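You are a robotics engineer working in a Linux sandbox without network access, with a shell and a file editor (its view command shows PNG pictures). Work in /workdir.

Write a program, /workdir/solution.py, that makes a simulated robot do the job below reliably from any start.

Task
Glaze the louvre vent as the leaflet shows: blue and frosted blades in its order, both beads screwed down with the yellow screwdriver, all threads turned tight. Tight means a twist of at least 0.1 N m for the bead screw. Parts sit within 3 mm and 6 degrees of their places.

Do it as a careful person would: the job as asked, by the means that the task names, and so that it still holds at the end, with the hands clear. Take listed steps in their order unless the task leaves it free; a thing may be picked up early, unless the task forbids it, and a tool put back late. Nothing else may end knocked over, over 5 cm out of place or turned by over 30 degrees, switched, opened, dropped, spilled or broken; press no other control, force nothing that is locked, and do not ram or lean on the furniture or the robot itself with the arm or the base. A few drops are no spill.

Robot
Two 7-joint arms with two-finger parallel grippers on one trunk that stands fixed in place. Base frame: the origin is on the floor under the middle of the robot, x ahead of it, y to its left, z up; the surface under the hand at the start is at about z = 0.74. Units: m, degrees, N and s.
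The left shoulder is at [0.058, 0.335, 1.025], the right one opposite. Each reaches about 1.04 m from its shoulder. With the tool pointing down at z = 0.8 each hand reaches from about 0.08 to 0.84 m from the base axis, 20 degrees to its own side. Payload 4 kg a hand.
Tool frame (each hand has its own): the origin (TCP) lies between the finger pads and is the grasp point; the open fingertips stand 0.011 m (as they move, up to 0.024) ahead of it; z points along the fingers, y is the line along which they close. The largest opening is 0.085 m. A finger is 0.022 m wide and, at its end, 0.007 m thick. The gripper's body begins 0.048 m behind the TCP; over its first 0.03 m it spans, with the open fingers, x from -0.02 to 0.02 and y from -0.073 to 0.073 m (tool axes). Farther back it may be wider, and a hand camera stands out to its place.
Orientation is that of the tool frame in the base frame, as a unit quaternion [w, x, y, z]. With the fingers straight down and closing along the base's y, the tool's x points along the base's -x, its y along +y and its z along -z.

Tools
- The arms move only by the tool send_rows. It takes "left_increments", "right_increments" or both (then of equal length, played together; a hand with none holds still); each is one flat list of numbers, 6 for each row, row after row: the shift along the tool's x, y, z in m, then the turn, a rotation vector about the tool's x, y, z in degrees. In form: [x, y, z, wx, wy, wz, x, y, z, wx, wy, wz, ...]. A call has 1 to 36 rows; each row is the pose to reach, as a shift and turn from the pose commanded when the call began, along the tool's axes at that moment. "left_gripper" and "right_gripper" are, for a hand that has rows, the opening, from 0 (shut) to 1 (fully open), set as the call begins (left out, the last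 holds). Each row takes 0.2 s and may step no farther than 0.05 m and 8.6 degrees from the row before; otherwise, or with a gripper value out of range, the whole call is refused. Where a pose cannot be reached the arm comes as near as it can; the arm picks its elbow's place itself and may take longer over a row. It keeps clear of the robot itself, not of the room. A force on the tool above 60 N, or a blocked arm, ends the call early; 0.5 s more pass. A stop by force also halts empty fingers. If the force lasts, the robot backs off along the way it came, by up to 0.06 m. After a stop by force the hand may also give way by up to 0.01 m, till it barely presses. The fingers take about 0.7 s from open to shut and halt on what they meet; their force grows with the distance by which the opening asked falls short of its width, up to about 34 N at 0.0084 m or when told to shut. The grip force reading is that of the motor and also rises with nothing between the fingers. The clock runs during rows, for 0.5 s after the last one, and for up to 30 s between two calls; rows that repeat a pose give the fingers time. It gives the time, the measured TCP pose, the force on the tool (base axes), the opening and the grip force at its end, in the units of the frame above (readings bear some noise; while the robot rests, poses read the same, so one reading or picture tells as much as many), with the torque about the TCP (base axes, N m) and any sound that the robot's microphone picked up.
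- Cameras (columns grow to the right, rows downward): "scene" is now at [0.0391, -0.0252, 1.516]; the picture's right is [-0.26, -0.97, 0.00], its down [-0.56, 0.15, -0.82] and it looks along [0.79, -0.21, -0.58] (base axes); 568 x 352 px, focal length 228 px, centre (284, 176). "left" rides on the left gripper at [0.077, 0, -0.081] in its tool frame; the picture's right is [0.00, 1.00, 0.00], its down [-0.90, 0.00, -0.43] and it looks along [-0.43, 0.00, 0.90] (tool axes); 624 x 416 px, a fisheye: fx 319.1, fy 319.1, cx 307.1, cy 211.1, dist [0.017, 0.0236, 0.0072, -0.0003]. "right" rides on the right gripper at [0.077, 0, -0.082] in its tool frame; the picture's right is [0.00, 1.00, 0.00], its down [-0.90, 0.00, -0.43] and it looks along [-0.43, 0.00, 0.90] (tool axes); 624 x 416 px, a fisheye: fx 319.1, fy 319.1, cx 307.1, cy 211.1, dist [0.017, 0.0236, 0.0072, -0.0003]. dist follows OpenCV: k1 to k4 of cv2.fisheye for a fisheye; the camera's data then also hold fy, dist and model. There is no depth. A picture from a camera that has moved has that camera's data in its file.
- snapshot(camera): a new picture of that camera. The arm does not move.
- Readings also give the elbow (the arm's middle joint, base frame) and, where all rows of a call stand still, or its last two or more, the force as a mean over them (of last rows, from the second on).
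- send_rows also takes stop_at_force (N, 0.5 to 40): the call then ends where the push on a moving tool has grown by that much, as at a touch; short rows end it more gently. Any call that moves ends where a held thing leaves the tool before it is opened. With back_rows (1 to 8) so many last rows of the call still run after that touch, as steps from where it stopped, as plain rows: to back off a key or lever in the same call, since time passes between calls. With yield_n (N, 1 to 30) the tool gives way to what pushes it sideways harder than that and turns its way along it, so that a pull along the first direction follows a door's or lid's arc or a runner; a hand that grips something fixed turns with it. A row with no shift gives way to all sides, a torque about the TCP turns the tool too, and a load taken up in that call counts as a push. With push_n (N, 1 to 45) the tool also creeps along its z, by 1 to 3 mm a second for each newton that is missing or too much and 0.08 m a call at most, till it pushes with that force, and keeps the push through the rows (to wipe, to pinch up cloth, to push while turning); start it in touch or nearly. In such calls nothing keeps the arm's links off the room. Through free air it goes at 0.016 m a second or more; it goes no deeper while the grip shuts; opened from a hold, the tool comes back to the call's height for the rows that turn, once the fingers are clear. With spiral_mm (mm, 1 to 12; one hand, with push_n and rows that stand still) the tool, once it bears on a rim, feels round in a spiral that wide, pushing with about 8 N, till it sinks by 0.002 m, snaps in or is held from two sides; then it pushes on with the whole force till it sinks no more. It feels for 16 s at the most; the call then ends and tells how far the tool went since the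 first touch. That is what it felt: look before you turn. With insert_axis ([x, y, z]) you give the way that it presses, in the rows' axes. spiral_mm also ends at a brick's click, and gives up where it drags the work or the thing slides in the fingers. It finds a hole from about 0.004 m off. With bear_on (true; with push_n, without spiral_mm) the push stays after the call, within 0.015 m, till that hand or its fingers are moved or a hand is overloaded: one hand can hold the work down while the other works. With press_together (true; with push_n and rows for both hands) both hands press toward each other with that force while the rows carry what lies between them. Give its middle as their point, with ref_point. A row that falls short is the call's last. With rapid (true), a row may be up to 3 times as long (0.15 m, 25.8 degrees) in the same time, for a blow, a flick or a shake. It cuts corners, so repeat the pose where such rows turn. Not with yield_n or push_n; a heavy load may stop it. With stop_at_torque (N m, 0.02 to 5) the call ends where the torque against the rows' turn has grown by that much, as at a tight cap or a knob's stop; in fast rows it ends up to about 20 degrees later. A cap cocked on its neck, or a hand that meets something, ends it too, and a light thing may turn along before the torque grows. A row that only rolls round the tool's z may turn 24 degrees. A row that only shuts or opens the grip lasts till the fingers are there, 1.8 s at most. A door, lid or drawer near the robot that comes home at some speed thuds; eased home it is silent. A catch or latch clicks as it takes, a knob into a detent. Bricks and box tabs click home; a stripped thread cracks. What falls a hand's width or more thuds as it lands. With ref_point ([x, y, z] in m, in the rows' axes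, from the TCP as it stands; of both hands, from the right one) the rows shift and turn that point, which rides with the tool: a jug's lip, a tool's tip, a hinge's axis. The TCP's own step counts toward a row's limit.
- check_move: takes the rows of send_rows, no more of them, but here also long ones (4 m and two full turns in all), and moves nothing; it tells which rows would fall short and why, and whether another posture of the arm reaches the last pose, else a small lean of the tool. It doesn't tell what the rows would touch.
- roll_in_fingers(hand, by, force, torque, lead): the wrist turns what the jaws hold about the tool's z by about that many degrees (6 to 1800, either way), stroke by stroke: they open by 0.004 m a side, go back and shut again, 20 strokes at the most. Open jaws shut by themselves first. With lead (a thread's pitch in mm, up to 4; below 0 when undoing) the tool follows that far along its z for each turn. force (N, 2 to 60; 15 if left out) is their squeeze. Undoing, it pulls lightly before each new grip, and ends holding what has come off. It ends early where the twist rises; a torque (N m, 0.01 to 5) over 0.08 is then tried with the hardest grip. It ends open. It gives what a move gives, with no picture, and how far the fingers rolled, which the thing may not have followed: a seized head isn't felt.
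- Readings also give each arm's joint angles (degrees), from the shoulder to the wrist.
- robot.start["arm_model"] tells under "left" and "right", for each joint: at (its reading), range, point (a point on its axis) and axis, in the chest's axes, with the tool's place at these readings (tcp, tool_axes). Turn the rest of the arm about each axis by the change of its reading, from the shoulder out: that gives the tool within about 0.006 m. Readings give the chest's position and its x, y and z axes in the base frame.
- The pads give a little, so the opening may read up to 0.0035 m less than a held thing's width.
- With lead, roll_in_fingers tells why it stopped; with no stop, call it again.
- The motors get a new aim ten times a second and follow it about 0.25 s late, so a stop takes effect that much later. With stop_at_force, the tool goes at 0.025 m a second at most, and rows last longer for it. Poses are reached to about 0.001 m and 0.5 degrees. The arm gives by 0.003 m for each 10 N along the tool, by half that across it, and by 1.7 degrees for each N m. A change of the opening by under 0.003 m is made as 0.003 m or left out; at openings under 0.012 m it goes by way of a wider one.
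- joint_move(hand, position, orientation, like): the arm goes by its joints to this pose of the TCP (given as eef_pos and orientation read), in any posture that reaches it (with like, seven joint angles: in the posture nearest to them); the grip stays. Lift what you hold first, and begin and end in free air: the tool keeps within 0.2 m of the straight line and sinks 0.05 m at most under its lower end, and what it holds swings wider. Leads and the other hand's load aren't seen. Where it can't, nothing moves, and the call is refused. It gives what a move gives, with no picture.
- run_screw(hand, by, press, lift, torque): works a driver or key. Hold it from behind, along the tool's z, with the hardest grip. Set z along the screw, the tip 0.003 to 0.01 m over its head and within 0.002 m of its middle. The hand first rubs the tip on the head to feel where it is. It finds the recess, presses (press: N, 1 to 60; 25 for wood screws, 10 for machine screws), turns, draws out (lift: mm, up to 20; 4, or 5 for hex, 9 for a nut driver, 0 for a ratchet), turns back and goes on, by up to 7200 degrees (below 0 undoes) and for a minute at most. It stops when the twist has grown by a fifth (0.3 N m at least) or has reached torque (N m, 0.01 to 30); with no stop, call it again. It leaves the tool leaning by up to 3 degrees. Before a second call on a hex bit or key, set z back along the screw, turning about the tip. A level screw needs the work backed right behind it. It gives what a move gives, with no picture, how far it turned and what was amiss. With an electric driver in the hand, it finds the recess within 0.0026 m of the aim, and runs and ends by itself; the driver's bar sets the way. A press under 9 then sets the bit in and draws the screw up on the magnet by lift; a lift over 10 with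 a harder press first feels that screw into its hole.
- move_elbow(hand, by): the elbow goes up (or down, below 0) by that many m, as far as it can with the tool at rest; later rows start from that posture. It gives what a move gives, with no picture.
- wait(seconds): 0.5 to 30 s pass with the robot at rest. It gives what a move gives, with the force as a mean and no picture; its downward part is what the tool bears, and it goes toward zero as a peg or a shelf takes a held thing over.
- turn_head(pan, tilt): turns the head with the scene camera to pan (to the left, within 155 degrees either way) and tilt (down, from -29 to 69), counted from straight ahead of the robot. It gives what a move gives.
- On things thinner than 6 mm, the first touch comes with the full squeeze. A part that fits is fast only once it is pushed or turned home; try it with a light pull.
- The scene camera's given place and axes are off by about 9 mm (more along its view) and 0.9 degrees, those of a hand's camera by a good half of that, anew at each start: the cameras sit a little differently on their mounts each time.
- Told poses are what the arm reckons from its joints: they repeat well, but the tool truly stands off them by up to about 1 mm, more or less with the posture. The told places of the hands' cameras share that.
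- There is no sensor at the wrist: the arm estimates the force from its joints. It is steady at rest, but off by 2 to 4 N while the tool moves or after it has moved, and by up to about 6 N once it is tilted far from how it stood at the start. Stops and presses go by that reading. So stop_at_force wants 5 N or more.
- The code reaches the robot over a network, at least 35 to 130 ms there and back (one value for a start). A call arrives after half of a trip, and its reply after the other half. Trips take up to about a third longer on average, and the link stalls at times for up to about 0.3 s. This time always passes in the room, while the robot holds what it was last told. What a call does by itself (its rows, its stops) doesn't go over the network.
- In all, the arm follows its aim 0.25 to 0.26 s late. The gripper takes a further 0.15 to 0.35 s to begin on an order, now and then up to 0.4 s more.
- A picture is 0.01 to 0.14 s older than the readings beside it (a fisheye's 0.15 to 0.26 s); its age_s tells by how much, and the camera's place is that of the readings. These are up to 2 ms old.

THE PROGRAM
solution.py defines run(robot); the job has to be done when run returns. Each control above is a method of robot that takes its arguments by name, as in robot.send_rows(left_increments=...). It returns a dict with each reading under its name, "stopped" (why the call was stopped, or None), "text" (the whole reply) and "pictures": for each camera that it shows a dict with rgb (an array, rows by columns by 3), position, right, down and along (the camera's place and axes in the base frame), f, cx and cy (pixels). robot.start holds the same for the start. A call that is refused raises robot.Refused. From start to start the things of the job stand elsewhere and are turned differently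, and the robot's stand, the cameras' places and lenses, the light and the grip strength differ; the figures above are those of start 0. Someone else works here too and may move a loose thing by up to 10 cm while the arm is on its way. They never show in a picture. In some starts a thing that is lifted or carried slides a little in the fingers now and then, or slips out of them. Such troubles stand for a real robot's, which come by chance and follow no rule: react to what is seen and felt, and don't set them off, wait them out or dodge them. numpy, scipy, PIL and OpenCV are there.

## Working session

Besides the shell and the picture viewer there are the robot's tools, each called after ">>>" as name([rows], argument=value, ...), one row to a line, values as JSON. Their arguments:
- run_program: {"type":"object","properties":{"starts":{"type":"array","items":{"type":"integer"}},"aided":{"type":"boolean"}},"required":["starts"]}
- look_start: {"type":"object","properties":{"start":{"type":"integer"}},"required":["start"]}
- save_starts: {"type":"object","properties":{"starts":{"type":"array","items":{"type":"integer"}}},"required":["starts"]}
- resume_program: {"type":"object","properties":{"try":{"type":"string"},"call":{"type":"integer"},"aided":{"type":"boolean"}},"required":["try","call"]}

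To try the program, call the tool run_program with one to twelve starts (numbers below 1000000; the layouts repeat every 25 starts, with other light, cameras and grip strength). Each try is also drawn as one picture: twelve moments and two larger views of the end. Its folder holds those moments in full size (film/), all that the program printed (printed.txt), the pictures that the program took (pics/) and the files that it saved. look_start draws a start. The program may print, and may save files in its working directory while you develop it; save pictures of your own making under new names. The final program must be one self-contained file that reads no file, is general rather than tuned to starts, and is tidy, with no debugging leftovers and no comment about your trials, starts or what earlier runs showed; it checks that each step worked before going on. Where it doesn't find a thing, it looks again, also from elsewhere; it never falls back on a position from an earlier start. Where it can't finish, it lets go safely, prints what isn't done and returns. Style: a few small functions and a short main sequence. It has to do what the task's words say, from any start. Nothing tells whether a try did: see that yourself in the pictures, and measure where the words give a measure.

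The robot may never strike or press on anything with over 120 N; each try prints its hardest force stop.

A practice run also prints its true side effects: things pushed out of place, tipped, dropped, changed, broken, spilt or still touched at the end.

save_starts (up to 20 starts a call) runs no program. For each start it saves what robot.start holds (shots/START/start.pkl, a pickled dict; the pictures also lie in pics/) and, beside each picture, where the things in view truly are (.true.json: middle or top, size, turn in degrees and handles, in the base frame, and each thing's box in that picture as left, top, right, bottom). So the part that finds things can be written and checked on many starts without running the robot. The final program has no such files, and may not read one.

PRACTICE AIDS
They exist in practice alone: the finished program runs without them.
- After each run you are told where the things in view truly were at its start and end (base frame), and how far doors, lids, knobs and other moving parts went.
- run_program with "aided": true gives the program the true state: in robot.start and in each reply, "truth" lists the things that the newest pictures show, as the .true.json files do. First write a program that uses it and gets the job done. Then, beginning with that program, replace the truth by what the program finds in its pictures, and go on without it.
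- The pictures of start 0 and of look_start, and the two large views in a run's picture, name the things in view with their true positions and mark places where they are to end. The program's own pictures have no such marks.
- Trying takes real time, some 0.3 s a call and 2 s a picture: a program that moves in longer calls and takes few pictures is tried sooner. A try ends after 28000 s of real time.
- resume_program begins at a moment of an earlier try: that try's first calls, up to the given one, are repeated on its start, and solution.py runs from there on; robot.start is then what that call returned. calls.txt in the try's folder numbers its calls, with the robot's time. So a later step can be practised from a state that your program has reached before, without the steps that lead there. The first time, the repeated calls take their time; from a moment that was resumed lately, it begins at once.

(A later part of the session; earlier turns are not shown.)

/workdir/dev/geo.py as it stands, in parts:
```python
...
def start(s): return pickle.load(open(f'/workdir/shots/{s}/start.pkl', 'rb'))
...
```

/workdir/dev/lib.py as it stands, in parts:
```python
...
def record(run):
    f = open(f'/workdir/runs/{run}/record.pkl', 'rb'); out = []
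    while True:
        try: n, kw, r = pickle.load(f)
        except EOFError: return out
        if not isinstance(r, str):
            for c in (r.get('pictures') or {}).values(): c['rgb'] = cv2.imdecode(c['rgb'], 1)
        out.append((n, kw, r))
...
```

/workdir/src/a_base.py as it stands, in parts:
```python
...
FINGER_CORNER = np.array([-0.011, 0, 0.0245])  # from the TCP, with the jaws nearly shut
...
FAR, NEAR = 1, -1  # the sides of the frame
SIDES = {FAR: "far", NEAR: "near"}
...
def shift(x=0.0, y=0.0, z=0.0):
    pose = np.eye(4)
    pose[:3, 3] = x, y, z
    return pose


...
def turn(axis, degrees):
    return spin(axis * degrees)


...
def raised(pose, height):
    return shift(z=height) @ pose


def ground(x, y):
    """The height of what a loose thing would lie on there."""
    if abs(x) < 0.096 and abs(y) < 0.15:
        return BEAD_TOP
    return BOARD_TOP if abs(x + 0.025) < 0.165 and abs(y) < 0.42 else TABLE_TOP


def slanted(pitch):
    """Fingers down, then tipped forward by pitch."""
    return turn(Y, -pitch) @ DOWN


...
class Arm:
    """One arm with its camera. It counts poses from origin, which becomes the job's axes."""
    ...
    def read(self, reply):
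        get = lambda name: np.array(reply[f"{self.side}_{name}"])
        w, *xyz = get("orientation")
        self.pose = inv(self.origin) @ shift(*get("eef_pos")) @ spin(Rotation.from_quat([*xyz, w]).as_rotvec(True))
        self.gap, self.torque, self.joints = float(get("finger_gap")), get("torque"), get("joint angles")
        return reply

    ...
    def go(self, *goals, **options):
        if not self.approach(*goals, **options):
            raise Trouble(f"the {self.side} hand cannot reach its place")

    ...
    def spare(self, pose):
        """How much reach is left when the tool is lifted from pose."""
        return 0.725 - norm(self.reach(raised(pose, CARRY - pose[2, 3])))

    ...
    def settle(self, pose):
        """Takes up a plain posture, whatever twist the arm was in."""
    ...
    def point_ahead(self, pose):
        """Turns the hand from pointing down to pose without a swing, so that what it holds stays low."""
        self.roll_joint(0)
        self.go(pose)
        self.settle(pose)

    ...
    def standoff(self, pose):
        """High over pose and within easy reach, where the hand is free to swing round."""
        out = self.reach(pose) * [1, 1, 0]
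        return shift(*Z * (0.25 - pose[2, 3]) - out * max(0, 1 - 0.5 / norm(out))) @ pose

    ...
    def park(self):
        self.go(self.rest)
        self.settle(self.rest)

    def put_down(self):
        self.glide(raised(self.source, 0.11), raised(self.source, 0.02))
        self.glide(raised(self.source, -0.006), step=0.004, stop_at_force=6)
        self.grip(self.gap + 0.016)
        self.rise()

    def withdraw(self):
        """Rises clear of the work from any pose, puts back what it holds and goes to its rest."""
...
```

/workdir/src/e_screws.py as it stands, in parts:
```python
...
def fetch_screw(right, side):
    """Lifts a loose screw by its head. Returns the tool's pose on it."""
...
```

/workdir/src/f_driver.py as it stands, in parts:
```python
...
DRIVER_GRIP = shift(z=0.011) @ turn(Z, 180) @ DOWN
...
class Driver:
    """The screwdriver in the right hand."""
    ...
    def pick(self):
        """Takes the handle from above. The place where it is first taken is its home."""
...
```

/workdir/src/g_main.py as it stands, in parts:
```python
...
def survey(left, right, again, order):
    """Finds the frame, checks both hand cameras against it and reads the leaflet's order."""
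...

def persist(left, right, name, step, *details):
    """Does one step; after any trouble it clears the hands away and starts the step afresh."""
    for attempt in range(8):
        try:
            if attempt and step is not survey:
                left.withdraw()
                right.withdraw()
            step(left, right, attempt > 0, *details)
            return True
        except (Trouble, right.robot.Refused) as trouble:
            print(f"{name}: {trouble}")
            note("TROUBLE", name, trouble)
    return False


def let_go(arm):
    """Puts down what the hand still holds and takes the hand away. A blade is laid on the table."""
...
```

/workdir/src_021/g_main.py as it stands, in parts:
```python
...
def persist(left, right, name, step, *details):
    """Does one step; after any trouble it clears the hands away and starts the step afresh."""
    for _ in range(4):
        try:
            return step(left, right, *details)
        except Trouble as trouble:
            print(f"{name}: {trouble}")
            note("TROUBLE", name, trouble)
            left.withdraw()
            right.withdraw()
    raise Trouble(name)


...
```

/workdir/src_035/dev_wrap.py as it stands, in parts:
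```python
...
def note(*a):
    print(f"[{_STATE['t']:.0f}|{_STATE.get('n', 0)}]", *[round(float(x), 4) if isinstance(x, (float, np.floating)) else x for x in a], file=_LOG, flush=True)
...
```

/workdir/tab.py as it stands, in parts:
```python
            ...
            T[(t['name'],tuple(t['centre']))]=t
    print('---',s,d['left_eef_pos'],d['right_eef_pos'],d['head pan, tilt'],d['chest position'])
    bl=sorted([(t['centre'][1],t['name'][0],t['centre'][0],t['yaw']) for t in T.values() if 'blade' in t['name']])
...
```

```bash
cd /workdir; cat > src/t_survey.py <<'E'
def run(robot):
    left, right = Arm(robot, "left"), Arm(robot, "right")
    order = []
    try:
        survey(left, right, False, order)
    except Trouble as t:
        print(t)
    print(order)
    note(left.joints, right.joints)
E
python - <<'E'
import re
g=open('/workdir/src/g_main.py').read()
s=g[:g.index('def persist')]
open('/workdir/src/t_survey_full.py','w').write(s+open('/workdir/src/t_survey.py').read())
E
./b.sh None t_survey_full.py; cat dev/jm.py dev/wall.py
```

```text
import pickle,glob,sys,re,numpy as np,collections
np.set_printoptions(precision=2,suppress=True,linewidth=200)
side=sys.argv[1]
for d in sorted(sum([glob.glob(f'/workdir/runs/{p}*') for p in sys.argv[2:]],[])):
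    f=open(d+'/record.pkl','rb'); rec=[]
    try:
        while True: rec.append(pickle.load(f))
    except EOFError: pass
    prev=rec[0][2]; out=[]; ymax=(0,0)
    for i,(n,kw,r) in enumerate(rec):
        if isinstance(r,str) or n=='snapshot': continue
        if i>1: ymax=max(ymax,(r['left_elbow'][1],i))
        if n=='joint_move' and kw['hand']==side and i>2:
            a,b=np.array(prev[side+'_joint angles']),np.array(r[side+'_joint angles'])
            if np.abs(a-b).max()>60: out.append(f"{i}:{r['time']-prev['time']:.0f}s{np.round(a[[0,2,4,5]]).astype(int).tolist()}")
        prev=r
    print(d[-8:], ymax, ' '.join(out).replace(', ',','))
import pickle,glob,sys,re,numpy as np
np.set_printoptions(precision=2,suppress=True,linewidth=200)
for d in sorted(sum([glob.glob(f'/workdir/runs/{p}*') for p in sys.argv[1:]],[])):
    f=open(d+'/record.pkl','rb'); rec=[]
    try:
        while True: rec.append(pickle.load(f))
    except EOFError: pass
    m=re.search(r'calibrate right.*\] \[\s*(\S+)\s+(\S+)',open(d+'/notes.txt').read()); by=float(m.group(2))
    ys=[(round(r['left_elbow'][1]-by,3),i) for i,(n,kw,r) in enumerate(rec) if not isinstance(r,str) and n!='snapshot' and i>0]
    y,i=max(ys)
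    print(d[-8:], round(by,2), 'start',round(rec[0][2]['left_elbow'][1]-by,2), (y,i), len(rec), rec[i][0], rec[i][2]['left_joint angles'], rec[i][2]['left_eef_pos'])
```

>>> run_program(starts=[143,131,132,123,146,110])

```text
start 143: the program ran to its end; ended at 111 s after 42 calls; force stops 0; side effects: none; picture: runs/037_start143/film.png
truly, at the start (base frame, m): blue blade middle [0.745, 0.246, 0.79], turned -90.0 degrees; frosted blade middle [0.745, 0.21, 0.79], turned -90.0 degrees; frosted blade middle [0.745, 0.318, 0.79], turned -90.0 degrees; blue blade middle [0.745, 0.282, 0.79], turned -90.0 degrees; frosted blade middle [0.745, 0.39, 0.79], turned -90.0 degrees; blue blade middle [0.745, 0.354, 0.79], turned -90.0 degrees; glazing bead middle [0.745, -0.215, 0.768], turned 0.0 degrees; glazing bead middle [0.745, -0.275, 0.768], turned 0.0 degrees; bead screw middle [0.585, -0.38, 0.764], turned 52.0 degrees; bead screw middle [0.668, -0.413, 0.764], turned -101.0 degrees
truly, at the end (base frame, m): blue blade middle [0.745, 0.246, 0.79], turned -90.0 degrees; frosted blade middle [0.745, 0.21, 0.79], turned -90.0 degrees; frosted blade middle [0.745, 0.318, 0.79], turned -90.0 degrees; blue blade middle [0.745, 0.282, 0.79], turned -90.0 degrees; frosted blade middle [0.745, 0.39, 0.79], turned -90.0 degrees; blue blade middle [0.745, 0.354, 0.79], turned -90.0 degrees; glazing bead middle [0.745, -0.215, 0.768], turned 0.0 degrees; glazing bead middle [0.745, -0.275, 0.768], turned 0.0 degrees; bead screw middle [0.585, -0.38, 0.764], turned 52.0 degrees; bead screw middle [0.668, -0.413, 0.764], turned -101.0 degrees; cross screwdriver middle [0.79, -0.36, 0.77], turned 0.0 degrees; louvre frame middle [0.77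, 0.0, 0.79], turned -90.0 degrees; louvre job board middle [0.745, 0.0, 0.755], turned -90.0 degrees
[True, False, False, True, False, True]

start 131: the program ran to its end; ended at 113 s after 42 calls; force stops 0; side effects: none; picture: runs/037_start131/film.png
truly, at the start (base frame, m): blue blade middle [0.745, 0.146, 0.79], turned -90.0 degrees; frosted blade middle [0.745, 0.11, 0.79], turned -90.0 degrees; frosted blade middle [0.745, 0.218, 0.79], turned -90.0 degrees; blue blade middle [0.745, 0.182, 0.79], turned -90.0 degrees; frosted blade middle [0.745, 0.29, 0.79], turned -90.0 degrees; blue blade middle [0.745, 0.254, 0.79], turned -90.0 degrees; glazing bead middle [0.745, -0.315, 0.768], turned 0.0 degrees; glazing bead middle [0.745, -0.375, 0.768], turned 0.0 degrees; bead screw middle [0.573, -0.21, 0.749], turned 76.0 degrees; bead screw middle [0.571, -0.279, 0.744], turned 62.0 degrees
truly, at the end (base frame, m): blue blade middle [0.745, 0.146, 0.79], turned -90.0 degrees; frosted blade middle [0.745, 0.11, 0.79], turned -90.0 degrees; frosted blade middle [0.745, 0.218, 0.79], turned -90.0 degrees; blue blade middle [0.745, 0.182, 0.79], turned -90.0 degrees; frosted blade middle [0.745, 0.29, 0.79], turned -90.0 degrees; blue blade middle [0.745, 0.254, 0.79], turned -90.0 degrees; glazing bead middle [0.745, -0.315, 0.768], turned 0.0 degrees; glazing bead middle [0.745, -0.375, 0.768], turned 0.0 degrees; bead screw middle [0.573, -0.21, 0.749], turned 76.0 degrees; bead screw middle [0.571, -0.279, 0.744], turned 62.0 degrees; cross screwdriver middle [0.79, -0.46, 0.77], turned 0.0 degrees; louvre frame middle [0.77, -0.1, 0.79], turned -90.0 degrees; louvre job board middle [0.745, -0.1, 0.755], turned -90.0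 degrees
[True, False, False, True, False, True]

start 132: the program ran to its end; ended at 109 s after 42 calls; force stops 0; side effects: none; picture: runs/037_start132/film.png
truly, at the start (base frame, m): blue blade middle [0.695, 0.196, 0.79], turned -90.0 degrees; frosted blade middle [0.695, 0.16, 0.79], turned -90.0 degrees; frosted blade middle [0.695, 0.268, 0.79], turned -90.0 degrees; blue blade middle [0.695, 0.232, 0.79], turned -90.0 degrees; frosted blade middle [0.695, 0.34, 0.79], turned -90.0 degrees; blue blade middle [0.695, 0.304, 0.79], turned -90.0 degrees; glazing bead middle [0.695, -0.265, 0.768], turned 0.0 degrees; glazing bead middle [0.695, -0.325, 0.768], turned 0.0 degrees; bead screw middle [0.641, -0.368, 0.764], turned 161.0 degrees; louvre frame middle [0.72, -0.05, 0.79], turned -90.0 degrees
truly, at the end (base frame, m): blue blade middle [0.695, 0.196, 0.79], turned -90.0 degrees; frosted blade middle [0.695, 0.16, 0.79], turned -90.0 degrees; frosted blade middle [0.695, 0.268, 0.79], turned -90.0 degrees; blue blade middle [0.695, 0.232, 0.79], turned -90.0 degrees; frosted blade middle [0.695, 0.34, 0.79], turned -90.0 degrees; blue blade middle [0.695, 0.304, 0.79], turned -90.0 degrees; glazing bead middle [0.695, -0.265, 0.768], turned 0.0 degrees; glazing bead middle [0.695, -0.325, 0.768], turned 0.0 degrees; bead screw middle [0.641, -0.368, 0.764], turned 161.0 degrees; bead screw middle [0.586, -0.48, 0.744], turned 131.0 degrees; cross screwdriver middle [0.74, -0.41, 0.77], turned 0.0 degrees; louvre frame middle [0.72, -0.05, 0.79], turned -90.0 degrees; louvre job board middle [0.695, -0.05, 0.755], turned -90.0 degrees; louvre leaflet middle [1.035, -0.386, 0.873], turned -75.0 degrees
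[True, False, False, True, False, True]

start 123: the program ran to its end; ended at 117 s after 42 calls; force stops 0; side effects: none; picture: runs/037_start123/film.png
truly, at the start (base frame, m): blue blade middle [0.695, 0.246, 0.79], turned -90.0 degrees; frosted blade middle [0.695, 0.21, 0.79], turned -90.0 degrees; frosted blade middle [0.695, 0.318, 0.79], turned -90.0 degrees; blue blade middle [0.695, 0.282, 0.79], turned -90.0 degrees; frosted blade middle [0.695, 0.39, 0.79], turned -90.0 degrees; blue blade middle [0.695, 0.354, 0.79], turned -90.0 degrees; glazing bead middle [0.695, -0.215, 0.768], turned 0.0 degrees; glazing bead middle [0.695, -0.275, 0.768], turned 0.0 degrees; bead screw middle [0.562, -0.08, 0.764], turned -112.0 degrees; bead screw middle [0.546, -0.348, 0.764], turned -12.0 degrees; louvre frame middle [0.72, 0.0, 0.79], turned -90.0 degrees
truly, at the end (base frame, m): blue blade middle [0.695, 0.246, 0.79], turned -90.0 degrees; frosted blade middle [0.695, 0.21, 0.79], turned -90.0 degrees; frosted blade middle [0.695, 0.318, 0.79], turned -90.0 degrees; blue blade middle [0.695, 0.282, 0.79], turned -90.0 degrees; frosted blade middle [0.695, 0.39, 0.79], turned -90.0 degrees; blue blade middle [0.695, 0.354, 0.79], turned -90.0 degrees; glazing bead middle [0.695, -0.215, 0.768], turned 0.0 degrees; glazing bead middle [0.695, -0.275, 0.768], turned 0.0 degrees; bead screw middle [0.562, -0.08, 0.764], turned -112.0 degrees; bead screw middle [0.546, -0.348, 0.764], turned -12.0 degrees; cross screwdriver middle [0.74, -0.36, 0.77], turned 0.0 degrees; louvre frame middle [0.72, 0.0, 0.79], turned -90.0 degrees; louvre job board middle [0.695, 0.0, 0.755], turned -90.0 degrees; louvre leaflet middle [1.028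, -0.23, 0.873], turned -77.0 degrees
[True, False, False, True, False, True]

start 146: the program ran to its end; ended at 110 s after 42 calls; force stops 0; side effects: none; picture: runs/037_start146/film.png
truly, at the start (base frame, m): blue blade middle [0.745, 0.196, 0.79], turned -90.0 degrees; frosted blade middle [0.745, 0.16, 0.79], turned -90.0 degrees; frosted blade middle [0.745, 0.268, 0.79], turned -90.0 degrees; blue blade middle [0.745, 0.232, 0.79], turned -90.0 degrees; frosted blade middle [0.745, 0.34, 0.79], turned -90.0 degrees; blue blade middle [0.745, 0.304, 0.79], turned -90.0 degrees; glazing bead middle [0.745, -0.265, 0.768], turned 0.0 degrees; glazing bead middle [0.745, -0.325, 0.768], turned 0.0 degrees; bead screw middle [0.601, -0.193, 0.764], turned -82.0 degrees; bead screw middle [0.567, -0.301, 0.744], turned -91.0 degrees
truly, at the end (base frame, m): blue blade middle [0.745, 0.196, 0.79], turned -90.0 degrees; frosted blade middle [0.745, 0.16, 0.79], turned -90.0 degrees; frosted blade middle [0.745, 0.268, 0.79], turned -90.0 degrees; blue blade middle [0.745, 0.232, 0.79], turned -90.0 degrees; frosted blade middle [0.745, 0.34, 0.79], turned -90.0 degrees; blue blade middle [0.745, 0.304, 0.79], turned -90.0 degrees; glazing bead middle [0.745, -0.265, 0.768], turned 0.0 degrees; glazing bead middle [0.745, -0.325, 0.768], turned 0.0 degrees; bead screw middle [0.601, -0.193, 0.764], turned -82.0 degrees; bead screw middle [0.567, -0.301, 0.744], turned -91.0 degrees; cross screwdriver middle [0.79, -0.41, 0.77], turned 0.0 degrees; louvre frame middle [0.77, -0.05, 0.79], turned -90.0 degrees; louvre job board middle [0.745, -0.05, 0.755], turned -90.0 degrees; louvre leaflet middle [1.07, -0.351, 0.873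], turned -86.0 degrees
[True, False, False, True, False, True]

start 110: the program ran to its end; ended at 117 s after 44 calls; force stops 0; side effects: none; picture: runs/037_start110/film.png
truly, at the start (base frame, m): blue blade middle [0.745, 0.196, 0.79], turned -90.0 degrees; frosted blade middle [0.745, 0.16, 0.79], turned -90.0 degrees; frosted blade middle [0.745, 0.268, 0.79], turned -90.0 degrees; blue blade middle [0.745, 0.232, 0.79], turned -90.0 degrees; frosted blade middle [0.745, 0.34, 0.79], turned -90.0 degrees; blue blade middle [0.745, 0.304, 0.79], turned -90.0 degrees; glazing bead middle [0.745, -0.265, 0.768], turned 0.0 degrees; glazing bead middle [0.745, -0.325, 0.768], turned 0.0 degrees; bead screw middle [0.605, -0.225, 0.764], turned 67.0 degrees; bead screw middle [0.689, -0.373, 0.764], turned -116.0 degrees; louvre job board middle [0.745, -0.05, 0.755], turned -90.0 degrees; louvre frame middle [0.77, -0.05, 0.79], turned -90.0 degrees
truly, at the end (base frame, m): blue blade middle [0.745, 0.196, 0.79], turned -90.0 degrees; frosted blade middle [0.745, 0.16, 0.79], turned -90.0 degrees; frosted blade middle [0.745, 0.268, 0.79], turned -90.0 degrees; blue blade middle [0.745, 0.232, 0.79], turned -90.0 degrees; frosted blade middle [0.745, 0.34, 0.79], turned -90.0 degrees; blue blade middle [0.745, 0.304, 0.79], turned -90.0 degrees; glazing bead middle [0.745, -0.265, 0.768], turned 0.0 degrees; glazing bead middle [0.745, -0.325, 0.768], turned 0.0 degrees; bead screw middle [0.605, -0.225, 0.764], turned 67.0 degrees; bead screw middle [0.689, -0.373, 0.764], turned -116.0 degrees; cross screwdriver middle [0.79, -0.41, 0.77], turned 0.0 degrees; louvre frame middle [0.77, -0.05, 0.79], turned -90.0 degrees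; louvre job board middle [0.745, -0.05, 0.755], turned -90.0 degrees; louvre leaflet middle [1.084, -0.335, 0.873], turned -98.0 degrees
[True, False, False, True, False, True]
```

```bash
cd /workdir; python dev/jm.py left 037; python dev/jm.py right 037; python dev/wall.py 037; grep -h -E "calibrate|leaflet|MISS|STOP|REFUSED" runs/037*/notes.txt | cut -c1-170
```

```text
start110 (0.4509, 40) 
start123 (0.5131, 38) 
start131 (0.376, 38) 
start132 (0.4512, 38) 
start143 (0.4832, 38) 
start146 (0.4469, 38) 
start110 (0.4509, 40) 27:11s[-34,-77,-117,-74]
start123 (0.5131, 38) 25:12s[-14,-28,-159,-51]
start131 (0.376, 38) 25:12s[-32,-48,-143,-60]
start132 (0.4512, 38) 25:9s[-41,-90,-109,-80]
start143 (0.4832, 38) 25:9s[-29,-86,-107,-82]
start146 (0.4469, 38) 25:9s[-35,-78,-115,-75]
start110 -0.05 start 0.41 (0.501, 40) 45 send_rows [-18.1, 60.3, -59.0, 72.9, 21.7, 36.2, 28.2] [0.7201, 0.0559, 0.9311]
start123 -0.0 start 0.53 (0.514, 38) 43 send_rows [-28.6, 61.1, -68.2, 83.0, 31.3, 36.4, 23.5] [0.677, 0.1021, 0.931]
start131 -0.1 start 0.45 (0.476, 38) 43 send_rows [-6.4, 56.4, -43.8, 67.7, 2.9, 35.4, 37.3] [0.7275, 0.0013, 0.9314]
start132 -0.05 start 0.4 (0.5, 38) 43 send_rows [-19.3, 54.8, -56.0, 82.6, 15.4, 30.8, 30.3] [0.674, 0.0524, 0.9317]
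start143 -0.0 start 0.46 (0.484, 38) 43 send_rows [-23.3, 61.5, -62.4, 72.9, 23.6, 39.9, 30.2] [0.7209, 0.1003, 0.9318]
start146 -0.05 start 0.4 (0.498, 38) 43 send_rows [-17.4, 60.8, -59.1, 71.1, 21.3, 38.1, 29.3] [0.721, 0.0542, 0.9307]
[53|23] calibrate right 29 0.2081 [ 1.4837 -2.7198  4.0794  0.0982  0.8005 -0.057   3.2713 -7.6636 -0.2248] [ 0.7695 -0.0502  0.819 ] 0.1108
[68|25] leaflet [True, False, False, True, False, True]
[104|42] calibrate left 29 0.2807 [ 2.805   0.903   7.1222  0.2753 -0.0322  0.0278  3.1795 -5.9547 -0.4242] [ 0.7694 -0.0485  0.819 ] -0.0886
[48|21] calibrate right 29 0.1613 [ 6.017   2.1064  2.4559  0.1391 -0.1189 -0.2987 -2.0587 -4.7421  0.2881] [ 0.7189 -0.0011  0.819 ] -0.1954
[66|23] leaflet [True, False, False, True, False, True]
[104|40] calibrate left 29 0.2128 [-5.5842  1.3502  7.6213 -0.1568  0.4136  0.1403 -1.783  -3.836   0.5158] [ 0.7192 -0.0002  0.819 ] 0.0323
[51|21] calibrate right 29 0.1695 [ 3.9552  2.8768 -4.8779  0.2268 -0.2032 -0.0438 -3.4535 -2.586   0.0127] [ 0.7694 -0.1001  0.819 ] 0.0127
[66|23] leaflet [True, False, False, True, False, True]
[100|40] calibrate left 29 0.1956 [-0.9886  0.5502 -7.4558  0.0111  0.0643  0.0739 -3.696  -2.1384 -0.1283] [ 0.7691 -0.0996  0.819 ] -0.1283
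[47|21] calibrate right 29 0.2864 [ 2.1052 -4.0002  3.6562 -0.0009  0.1494 -0.6161  3.9323 -1.733   0.6691] [ 0.722  -0.0487  0.819 ] 0.1809
[63|23] leaflet [True, False, False, True, False, True]
[96|40] calibrate left 29 0.1653 [ 3.0812  8.7256 -1.1383  0.0555  0.0822  0.5525  1.8917 -3.312   0.5196] [ 0.7199 -0.0502  0.819 ] 0.0315
[47|21] calibrate right 29 0.1428 [-1.0483 -2.6198  8.5111 -0.037   0.411  -0.0248  4.1945 -2.14   -0.2377] [ 0.7701 -0.0007  0.819 ] -0.0735
[62|23] leaflet [True, False, False, True, False, True]
[97|40] calibrate left 29 0.3181 [-3.6674  2.1238  5.4353  0.0961 -0.069   0.1525  3.8191 -1.0668 -0.3084] [0.7697 0.0004 0.819 ] -0.1441
[47|21] calibrate right 29 0.2269 [ 2.5722 -3.0933  3.2808  0.2881  0.6124 -0.2845  6.0395 -5.0939  0.2688] [ 0.7712 -0.0508  0.819 ] -0.2383
[62|23] leaflet [True, False, False, True, False, True]
[96|40] calibrate left 29 0.1649 [-1.1275  6.7086 -9.121   0.1199 -0.1413  0.0588  5.1613 -3.8202  0.4032] [ 0.7703 -0.0496  0.819 ] -0.1038
```

```bash
cd /workdir; grep -E "driver|TROUBLE|upright" runs/036_start143/notes.txt | cut -c1-200 | head -20; grep -E "screw |TROUBLE|room|pinch" runs/036_start132/notes.txt | cut -c1-200 | head -30; cat src/t_noblades.py | head -60
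```

```text
[92|32] TROUBLE reading the leaflet stopped (left hand): the arm was blocked (upper arm on something outside); the commanded pose is now the measured one
[293|142] TROUBLE blade 4 stopped in row 5 (left hand): the held thing left the tool; the commanded pose is now the measured one
[490|265] driver 0.6512 0.5526 0.1157 [-0.049 -0.36  -0.049] 0.0
[551|310] driver 0.628 0.5346 0.1064 [-0.049 -0.36  -0.049] 0.0
[582|332] TROUBLE near screw the screw is no longer where it was
[601|344] driver 0.613 0.5195 0.1047 [-0.049 -0.359 -0.049] 0.0
[643|375] driver 0.6403 0.5291 0.0984 [-0.049 -0.36  -0.049] 0.0
[655|378] driver near 0.4548 [-0.0475 -0.3595 -0.049 ] 0.0 [-17.7  65.7 -53.1  44.3  47.2  84.9 163.7]
[668|384] TROUBLE tightening the far screw stopped in row 8 (right hand): the held thing left the tool; the commanded pose is now the measured one
[679|390] driver 0.4729 0.5161 0.0706 [ 0.036 -0.292 -0.049] -164.0
[688|395] driver near 0.5255 [ 0.0315 -0.2943 -0.049 ] -164.0 [  2.6  76.4 -35.3   1.2  35.1 102.   12.8]
[691|398] TROUBLE tightening the far screw the right hand cannot reach its place
[700|404] driver 0.4703 0.5169 0.0728 [ 0.036 -0.292 -0.049] -164.0
[708|409] driver near 0.5168 [ 0.0311 -0.295  -0.049 ] -165.0 [  2.6  76.4 -35.7   1.2  35.4 102.   12.7]
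[712|412] TROUBLE tightening the far screw the right hand cannot reach its place
[721|418] driver 0.5023 0.5131 0.0682 [ 0.036 -0.292 -0.049] -164.0
[729|423] driver near 0.5307 [ 0.0315 -0.2943 -0.049 ] -165.0 [  2.6  76.4 -35.8   1.1  35.5 101.8  12.8]
[732|426] TROUBLE tightening the far screw the right hand cannot reach its place
[742|432] driver 0.469 0.4773 0.0715 [ 0.036 -0.292 -0.049] -164.0
[750|437] driver near 0.5203 [ 0.0315 -0.2943 -0.049 ] -164.0 [  2.6  76.4 -34.8   1.2  34.6 101.8  12.9]
[268|157] TROUBLE blade 6 stopped in row 5 (left hand): the held thing left the tool; the commanded pose is now the measured one
[289|172] TROUBLE blade 6 stopped in row 5 (left hand): the held thing left the tool; the commanded pose is now the measured one
[422|257] screw [-0.0766 -0.3219 -0.056 ] 0.4091 [-0.0781 -0.3182 -0.046 ] [0. 0. 1.]
[422|257] room 0.0048
[425|259] screw near 0.7949 [-0.0779 -0.3179 -0.046 ] 0.0 [  6.2  38.2  16.6 118.6  41.  -18.7 -40.3]
[442|272] screw down [-0.0002  0.0006 -0.008 ] 0.0104
[446|276] screw in [-0.0006  0.007  -0.    ]
[461|288] screw [-0.0174 -0.1125 -0.056 ] 0.0837 [-0.0341 -0.095  -0.061 ] [0. 0. 1.]
[466|292] screw [-0.0497 -0.0998 -0.056 ] 0.0957 [-0.0616 -0.1027 -0.073 ] [-0.9633  0.1699  0.2079]
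[474|298] screw [-0.1325 -0.4288 -0.056 ] 0.6612 [-0.1333 -0.4394 -0.073 ] [-0.1699 -0.9633  0.2079]
[474|298] room 0.0105
[483|301] screw near 0.7278 [-0.1333 -0.4379 -0.073 ] -97.0 [ -36.2   52.8  -35.1   81.7   33.5   56.3 -107.4]
[493|308] TROUBLE near screw stopped in row 6 (right hand): the held thing left the tool; the commanded pose is now the measured one
[502|314] screw in None
[516|326] screw [-0.0182 -0.1125 -0.056 ] 0.0812 [-0.0338 -0.0965 -0.073 ] [-0.9633  0.1699  0.2079]
[521|330] screw [ 0.0219  0.0415 -0.056 ] 0.0678 [ 0.0329  0.06   -0.046 ] [0. 0. 1.]
[526|334] screw [-0.0172  0.0412 -0.056 ] 0.0616 [-0.0139  0.0602 -0.046 ] [0. 0. 1.]
[534|340] screw [ 0.0237 -0.4585 -0.056 ] 0.6994 [ 0.0447 -0.4655 -0.073 ] [0.9781 0.     0.2079]
[534|340] room 0.0235
[543|344] screw near 0.7685 [ 0.0422 -0.4654 -0.073 ] -3.0 [-14.9  83.5 -32.5   1.   32.5  95.3  13.6]
[550|350] TROUBLE near screw the right hand cannot reach its place
[574|362] screw in None
[589|374] screw [-0.017  -0.1125 -0.056 ] 0.1053 [-0.008  -0.0965 -0.058 ] [0.9781 0.     0.2079]
[594|378] screw [-0.0493 -0.1001 -0.056 ] 0.1006 [-0.0624 -0.1033 -0.073 ] [-0.9633  0.1699  0.2079]
[600|382] screw [-0.0149  0.041  -0.056 ] 0.064 [-0.0126  0.06   -0.046 ] [0. 0. 1.]
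[612|392] screw [ 0.0497 -0.449  -0.056 ] 0.4032 [ 0.0524 -0.4581 -0.073 ] [-0.3345  0.9192  0.2079]
[612|392] room 0.0151
[622|396] screw near 0.7296 [ 0.0517 -0.4578 -0.073 ] 107.0 [-14.3  83.  -34.6   2.7  34.6  94.8 122.5]
[629|402] TROUBLE near screw the right hand cannot reach its place
[666|416] screw in None
# ---------------------------------------------------------------- the job

def survey(left, right, again):
    """Finds the frame, checks both hand cameras against it and returns the leaflet's order."""
    left.settle(inv(left.origin) @ shift(0.56, 0.2, 1.04) @ slanted(30))
    right.settle(inv(right.origin) @ shift(0.56, -0.22, 1.06) @ slanted(35))
    right.rebase(find_frame(right, inv(right.origin) @ shift(0.72, 0, TABLE_HEIGHT - TABLE_TOP)))
    left.rebase(inv(left.origin) @ right.origin)
    left.park()
    calibrate(right)
    order = read_leaflet(right)
    right.park()
    calibrate(left)
    left.park()
    return order


def persist(left, right, name, step, *details):
    """Does one step; after any trouble it clears the hands away and starts the step afresh."""
    for attempt in range(6):
        try:
            if attempt and step is not survey:
                left.withdraw()
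                right.withdraw()
            return step(left, right, attempt > 0, *details)
        except (Trouble, right.robot.Refused) as trouble:
            print(f"{name}: {str(trouble)[:70]}")
            note("TROUBLE", name, trouble)
    raise Trouble(name)


def run(robot):
    left, right = Arm(robot, "left"), Arm(robot, "right")
    order = persist(left, right, "survey", survey)
    for number, blue in enumerate(order[:0]):
        persist(left, right, f"blade {number + 1}", fit_blade, number, blue)
    left.park()
    right.park()
    driver, sides = Driver(right), ((FAR, "far"), (NEAR, "near"))
    for side, name in sides:
        persist(left, right, f"{name} bead", fit_bead, side)
    for side, name in sides:
        persist(left, right, f"{name} screw", fit_screw, side)
    for side, name in sides:
        persist(left, right, f"tightening the {name} screw", tighten_screw, side, driver)
    persist(left, right, "putting the screwdriver back", return_driver, driver)
```

```bash
cd /workdir; cat > src/t_far_main.py <<'E'
def displace_driver(left, right, again, driver, k):
    if again:
        return
    driver.pick()
    x, y, yaw, lean = [(0.035, -0.29, -164, 0), (0.05, -0.5, 60, 25), (0.12, -0.3, 90, 35), (-0.05, -0.62, 30, 20)][k]
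    pose = shift(x, y, ground(x, y) + 0.016)
    if k == 0:
        goal = pose @ turn(Y, -12) @ turn(Z, yaw) @ DRIVER_GRIP
        goal = raised(goal, 0.03)
    else:
        goal = pose @ turn(Z, yaw) @ turn(X, -lean) @ DRIVER_GRIP
    note("displace", right.spare(goal), right.spare(pose @ turn(Z, yaw) @ DRIVER_GRIP))
    right.settle(right.standoff(goal))
    right.source = goal
    right.put_down()
    right.withdraw()


def repick(left, right, again, driver):
    if not right.holding:
        driver.pick()
    note("repicked")
    right.point_ahead(shift(-0.02, -0.33, 0.23) @ turn(Z, 10) @ slanted(90))


def displace_screw(left, right, again, k):
    if again:
        return
    right.park()
    grip = fetch_screw(right, FAR)
    x, y = [(0.045, -0.465), (0.1, -0.36), (0.07, -0.52), (-0.03, -0.62)][k]
    goal = shift(x, y, ground(x, y) + 0.03) @ turn(Z, -10) @ slanted(45) @ shift(*-FINGER_CORNER)
    right.go(raised(goal, 0.1), goal)
    right.grip(0.04)
    right.withdraw()


def run(robot):
    left, right = Arm(robot, "left"), Arm(robot, "right")
    order, driver, sides = [], Driver(right), SIDES.items()
    k = int(abs(robot.start["left_eef_pos"][0] * 1e4 + robot.start["right_eef_pos"][1] * 1e4)) % 4
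    steps = [("reading the leaflet", survey, order),
             *((f"{name} bead", fit_bead, side) for side, name in sides),
             ("displace driver", displace_driver, driver, k), ("repick", repick, driver),
             ("putting the screwdriver back", return_driver, driver),
             ("displace screw", displace_screw, k), ("near screw", fit_screw, NEAR)]
    note("K", k)
    while steps and persist(left, right, *steps[0]):
        steps.pop(0)
    if steps:
        let_go(left)
        let_go(right)
        print("Not done:", ", ".join(name for name, *_ in steps))
E
python - <<'E'
g=open('/workdir/src/g_main.py').read()
s=g[:g.index('def run(')].replace("range(8)","range(4)")
open('/workdir/src/t_far.py','w').write(s+open('/workdir/src/t_far_main.py').read())
import pickle,glob
for d in sorted(glob.glob('/workdir/runs/03[4-7]*')):
    try: r=pickle.load(open(d+'/record.pkl','rb'))[2]
    except Exception as e: continue
    print(d[-12:], int(abs(r["left_eef_pos"][0] * 1e4 + r["right_eef_pos"][1] * 1e4)) % 4, end='; ')
E
./b.sh None t_far.py
```

```text
034_start102 3; 034_start105 1; 034_start108 1; 034_start110 2; 034_start112 0; 034_start114 0; 034_start115 0; 034_start117 0; 034_start119 0; 034_start120 2; 034_start123 1; 034_start124 3; 035_start123 1; 036_start126 2; 036_start128 2; 036_start129 1; 036_start131 1; 036_start132 1; 036_start134 3; 036_start136 2; 036_start138 3; 036_start141 1; 036_start143 3; 036_start146 2; 036_start147 0; 037_start110 2; 037_start123 1; 037_start131 1; 037_start132 1; 037_start143 3; 037_start146 2; 
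```

>>> run_program(starts=[147,141,110,134])

```text
start 147: the program ran to its end; ended at 497 s after 247 calls; force stops 0; side effects: none; picture: runs/038_start147/film.png
truly, at the start (base frame, m): blue blade middle [0.695, 0.296, 0.79], turned -90.0 degrees; frosted blade middle [0.695, 0.26, 0.79], turned -90.0 degrees; frosted blade middle [0.695, 0.368, 0.79], turned -90.0 degrees; blue blade middle [0.695, 0.332, 0.79], turned -90.0 degrees; frosted blade middle [0.695, 0.44, 0.79], turned -90.0 degrees; blue blade middle [0.695, 0.404, 0.79], turned -90.0 degrees; glazing bead middle [0.695, -0.165, 0.768], turned 0.0 degrees; glazing bead middle [0.695, -0.225, 0.768], turned 0.0 degrees; bead screw middle [0.534, 0.019, 0.764], turned -156.0 degrees; bead screw middle [0.529, -0.382, 0.744], turned 168.0 degrees; louvre frame middle [0.72, 0.05, 0.79], turned -90.0 degrees; louvre job board middle [0.695, 0.05, 0.755], turned -90.0 degrees
truly, at the end (base frame, m): blue blade middle [0.695, 0.296, 0.79], turned -90.0 degrees; frosted blade middle [0.695, 0.26, 0.79], turned -90.0 degrees; frosted blade middle [0.695, 0.368, 0.79], turned -90.0 degrees; blue blade middle [0.695, 0.332, 0.79], turned -90.0 degrees; frosted blade middle [0.695, 0.44, 0.79], turned -90.0 degrees; blue blade middle [0.695, 0.404, 0.79], turned -90.0 degrees; glazing bead middle [0.801, 0.051, 0.824], turned 90.0 degrees; glazing bead middle [0.637, 0.051, 0.824], turned 90.0 degrees; bead screw middle [0.638, 0.05, 0.828], turned 83.0 degrees; bead screw middle [0.529, -0.382, 0.744], turned 168.0 degrees; cross screwdriver middle [0.742, -0.308, 0.77], turned 1.0 degrees; louvre frame middle [0.72, 0.05, 0.79], turned -90.0 degrees; louvre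 job board middle [0.695, 0.05, 0.755], turned -90.0 degrees; louvre leaflet middle [1.026, -0.266, 0.873], turned -90.0 degrees
near bead: stopped in row 4 (right hand): the held thing left the tool; the commanded pose is now the measured one

start 141: the program ran to its end; ended at 418 s after 202 calls; force stops 0; side effects: none; picture: runs/038_start141/film.png
truly, at the start (base frame, m): blue blade middle [0.695, 0.246, 0.79], turned -90.0 degrees; frosted blade middle [0.695, 0.21, 0.79], turned -90.0 degrees; frosted blade middle [0.695, 0.318, 0.79], turned -90.0 degrees; blue blade middle [0.695, 0.282, 0.79], turned -90.0 degrees; frosted blade middle [0.695, 0.39, 0.79], turned -90.0 degrees; blue blade middle [0.695, 0.354, 0.79], turned -90.0 degrees; glazing bead middle [0.695, -0.215, 0.768], turned 0.0 degrees; glazing bead middle [0.695, -0.275, 0.768], turned 0.0 degrees; bead screw middle [0.521, -0.394, 0.749], turned -79.0 degrees; bead screw middle [0.553, -0.428, 0.749], turned 127.0 degrees; louvre frame middle [0.72, 0.0, 0.79], turned -90.0 degrees; louvre job board middle [0.695, 0.0, 0.755], turned -90.0 degrees
truly, at the end (base frame, m): blue blade middle [0.695, 0.246, 0.79], turned -90.0 degrees; frosted blade middle [0.695, 0.21, 0.79], turned -90.0 degrees; frosted blade middle [0.695, 0.318, 0.79], turned -90.0 degrees; blue blade middle [0.695, 0.282, 0.79], turned -90.0 degrees; frosted blade middle [0.695, 0.39, 0.79], turned -90.0 degrees; blue blade middle [0.695, 0.354, 0.79], turned -90.0 degrees; glazing bead middle [0.802, 0.0, 0.824], turned 90.0 degrees; glazing bead middle [0.638, 0.0, 0.824], turned 90.0 degrees; bead screw middle [0.638, 0.0, 0.828], turned -74.0 degrees; bead screw middle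 [0.827, -0.383, 0.759], turned -169.0 degrees; louvre frame middle [0.72, 0.0, 0.79], turned -90.0 degrees; louvre job board middle [0.695, 0.0, 0.755], turned -90.0 degrees; cross screwdriver middle [0.742, -0.358, 0.77], turned 0.0 degrees

start 110: the program ran to its end; ended at 453 s after 219 calls; force stops 0; side effects: none; picture: runs/038_start110/film.png
truly, at the start (base frame, m): blue blade middle [0.745, 0.196, 0.79], turned -90.0 degrees; frosted blade middle [0.745, 0.16, 0.79], turned -90.0 degrees; frosted blade middle [0.745, 0.268, 0.79], turned -90.0 degrees; blue blade middle [0.745, 0.232, 0.79], turned -90.0 degrees; frosted blade middle [0.745, 0.34, 0.79], turned -90.0 degrees; blue blade middle [0.745, 0.304, 0.79], turned -90.0 degrees; glazing bead middle [0.745, -0.265, 0.768], turned 0.0 degrees; glazing bead middle [0.745, -0.325, 0.768], turned 0.0 degrees; bead screw middle [0.605, -0.225, 0.764], turned 67.0 degrees; bead screw middle [0.689, -0.373, 0.764], turned -116.0 degrees; louvre job board middle [0.745, -0.05, 0.755], turned -90.0 degrees; louvre frame middle [0.77, -0.05, 0.79], turned -90.0 degrees
truly, at the end (base frame, m): blue blade middle [0.745, 0.196, 0.79], turned -90.0 degrees; frosted blade middle [0.745, 0.16, 0.79], turned -90.0 degrees; frosted blade middle [0.745, 0.268, 0.79], turned -90.0 degrees; blue blade middle [0.745, 0.232, 0.79], turned -90.0 degrees; frosted blade middle [0.745, 0.34, 0.79], turned -90.0 degrees; blue blade middle [0.745, 0.304, 0.79], turned -90.0 degrees; glazing bead middle [0.852, -0.051, 0.824], turned 90.0 degrees; glazing bead middle [0.688, -0.05, 0.824], turned 90.0 degrees; bead screw middle [0.688, -0.05, 0.828], turned 76.0 degrees; bead screw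 middle [0.84, -0.571, 0.749], turned -46.0 degrees; louvre frame middle [0.77, -0.05, 0.79], turned -90.0 degrees; louvre job board middle [0.745, -0.05, 0.755], turned -90.0 degrees; cross screwdriver middle [0.785, -0.407, 0.763], turned -1.0 degrees
repick: stopped (right hand): the held thing left the tool; the commanded pose is now the measured one

start 134: the program ran to its end; ended at 419 s after 207 calls; force stops 0; side effects: none; picture: runs/038_start134/film.png
truly, at the start (base frame, m): blue blade middle [0.745, 0.196, 0.79], turned -90.0 degrees; frosted blade middle [0.745, 0.16, 0.79], turned -90.0 degrees; frosted blade middle [0.745, 0.268, 0.79], turned -90.0 degrees; blue blade middle [0.745, 0.232, 0.79], turned -90.0 degrees; frosted blade middle [0.745, 0.34, 0.79], turned -90.0 degrees; blue blade middle [0.745, 0.304, 0.79], turned -90.0 degrees; glazing bead middle [0.745, -0.265, 0.768], turned 0.0 degrees; glazing bead middle [0.745, -0.325, 0.768], turned 0.0 degrees; bead screw middle [0.57, -0.235, 0.749], turned -28.0 degrees; bead screw middle [0.599, -0.407, 0.764], turned -178.0 degrees; louvre frame middle [0.77, -0.05, 0.79], turned -90.0 degrees; louvre job board middle [0.745, -0.05, 0.755], turned -90.0 degrees
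truly, at the end (base frame, m): blue blade middle [0.745, 0.196, 0.79], turned -90.0 degrees; frosted blade middle [0.745, 0.16, 0.79], turned -90.0 degrees; frosted blade middle [0.745, 0.268, 0.79], turned -90.0 degrees; blue blade middle [0.745, 0.232, 0.79], turned -90.0 degrees; frosted blade middle [0.745, 0.34, 0.79], turned -90.0 degrees; blue blade middle [0.745, 0.304, 0.79], turned -90.0 degrees; glazing bead middle [0.852, -0.05, 0.824], turned 90.0 degrees; glazing bead middle [0.688, -0.05, 0.824], turned 90.0 degrees; bead screw middle [0.688, -0.05, 0.828], turned -165.0 degrees; louvre frame middle [0.77, -0.05, 0.79], turned -90.0 degrees; louvre job board middle [0.745, -0.05, 0.755], turned -90.0 degrees; cross screwdriver middle [0.791, -0.407, 0.77], turned 1.0 degrees
```

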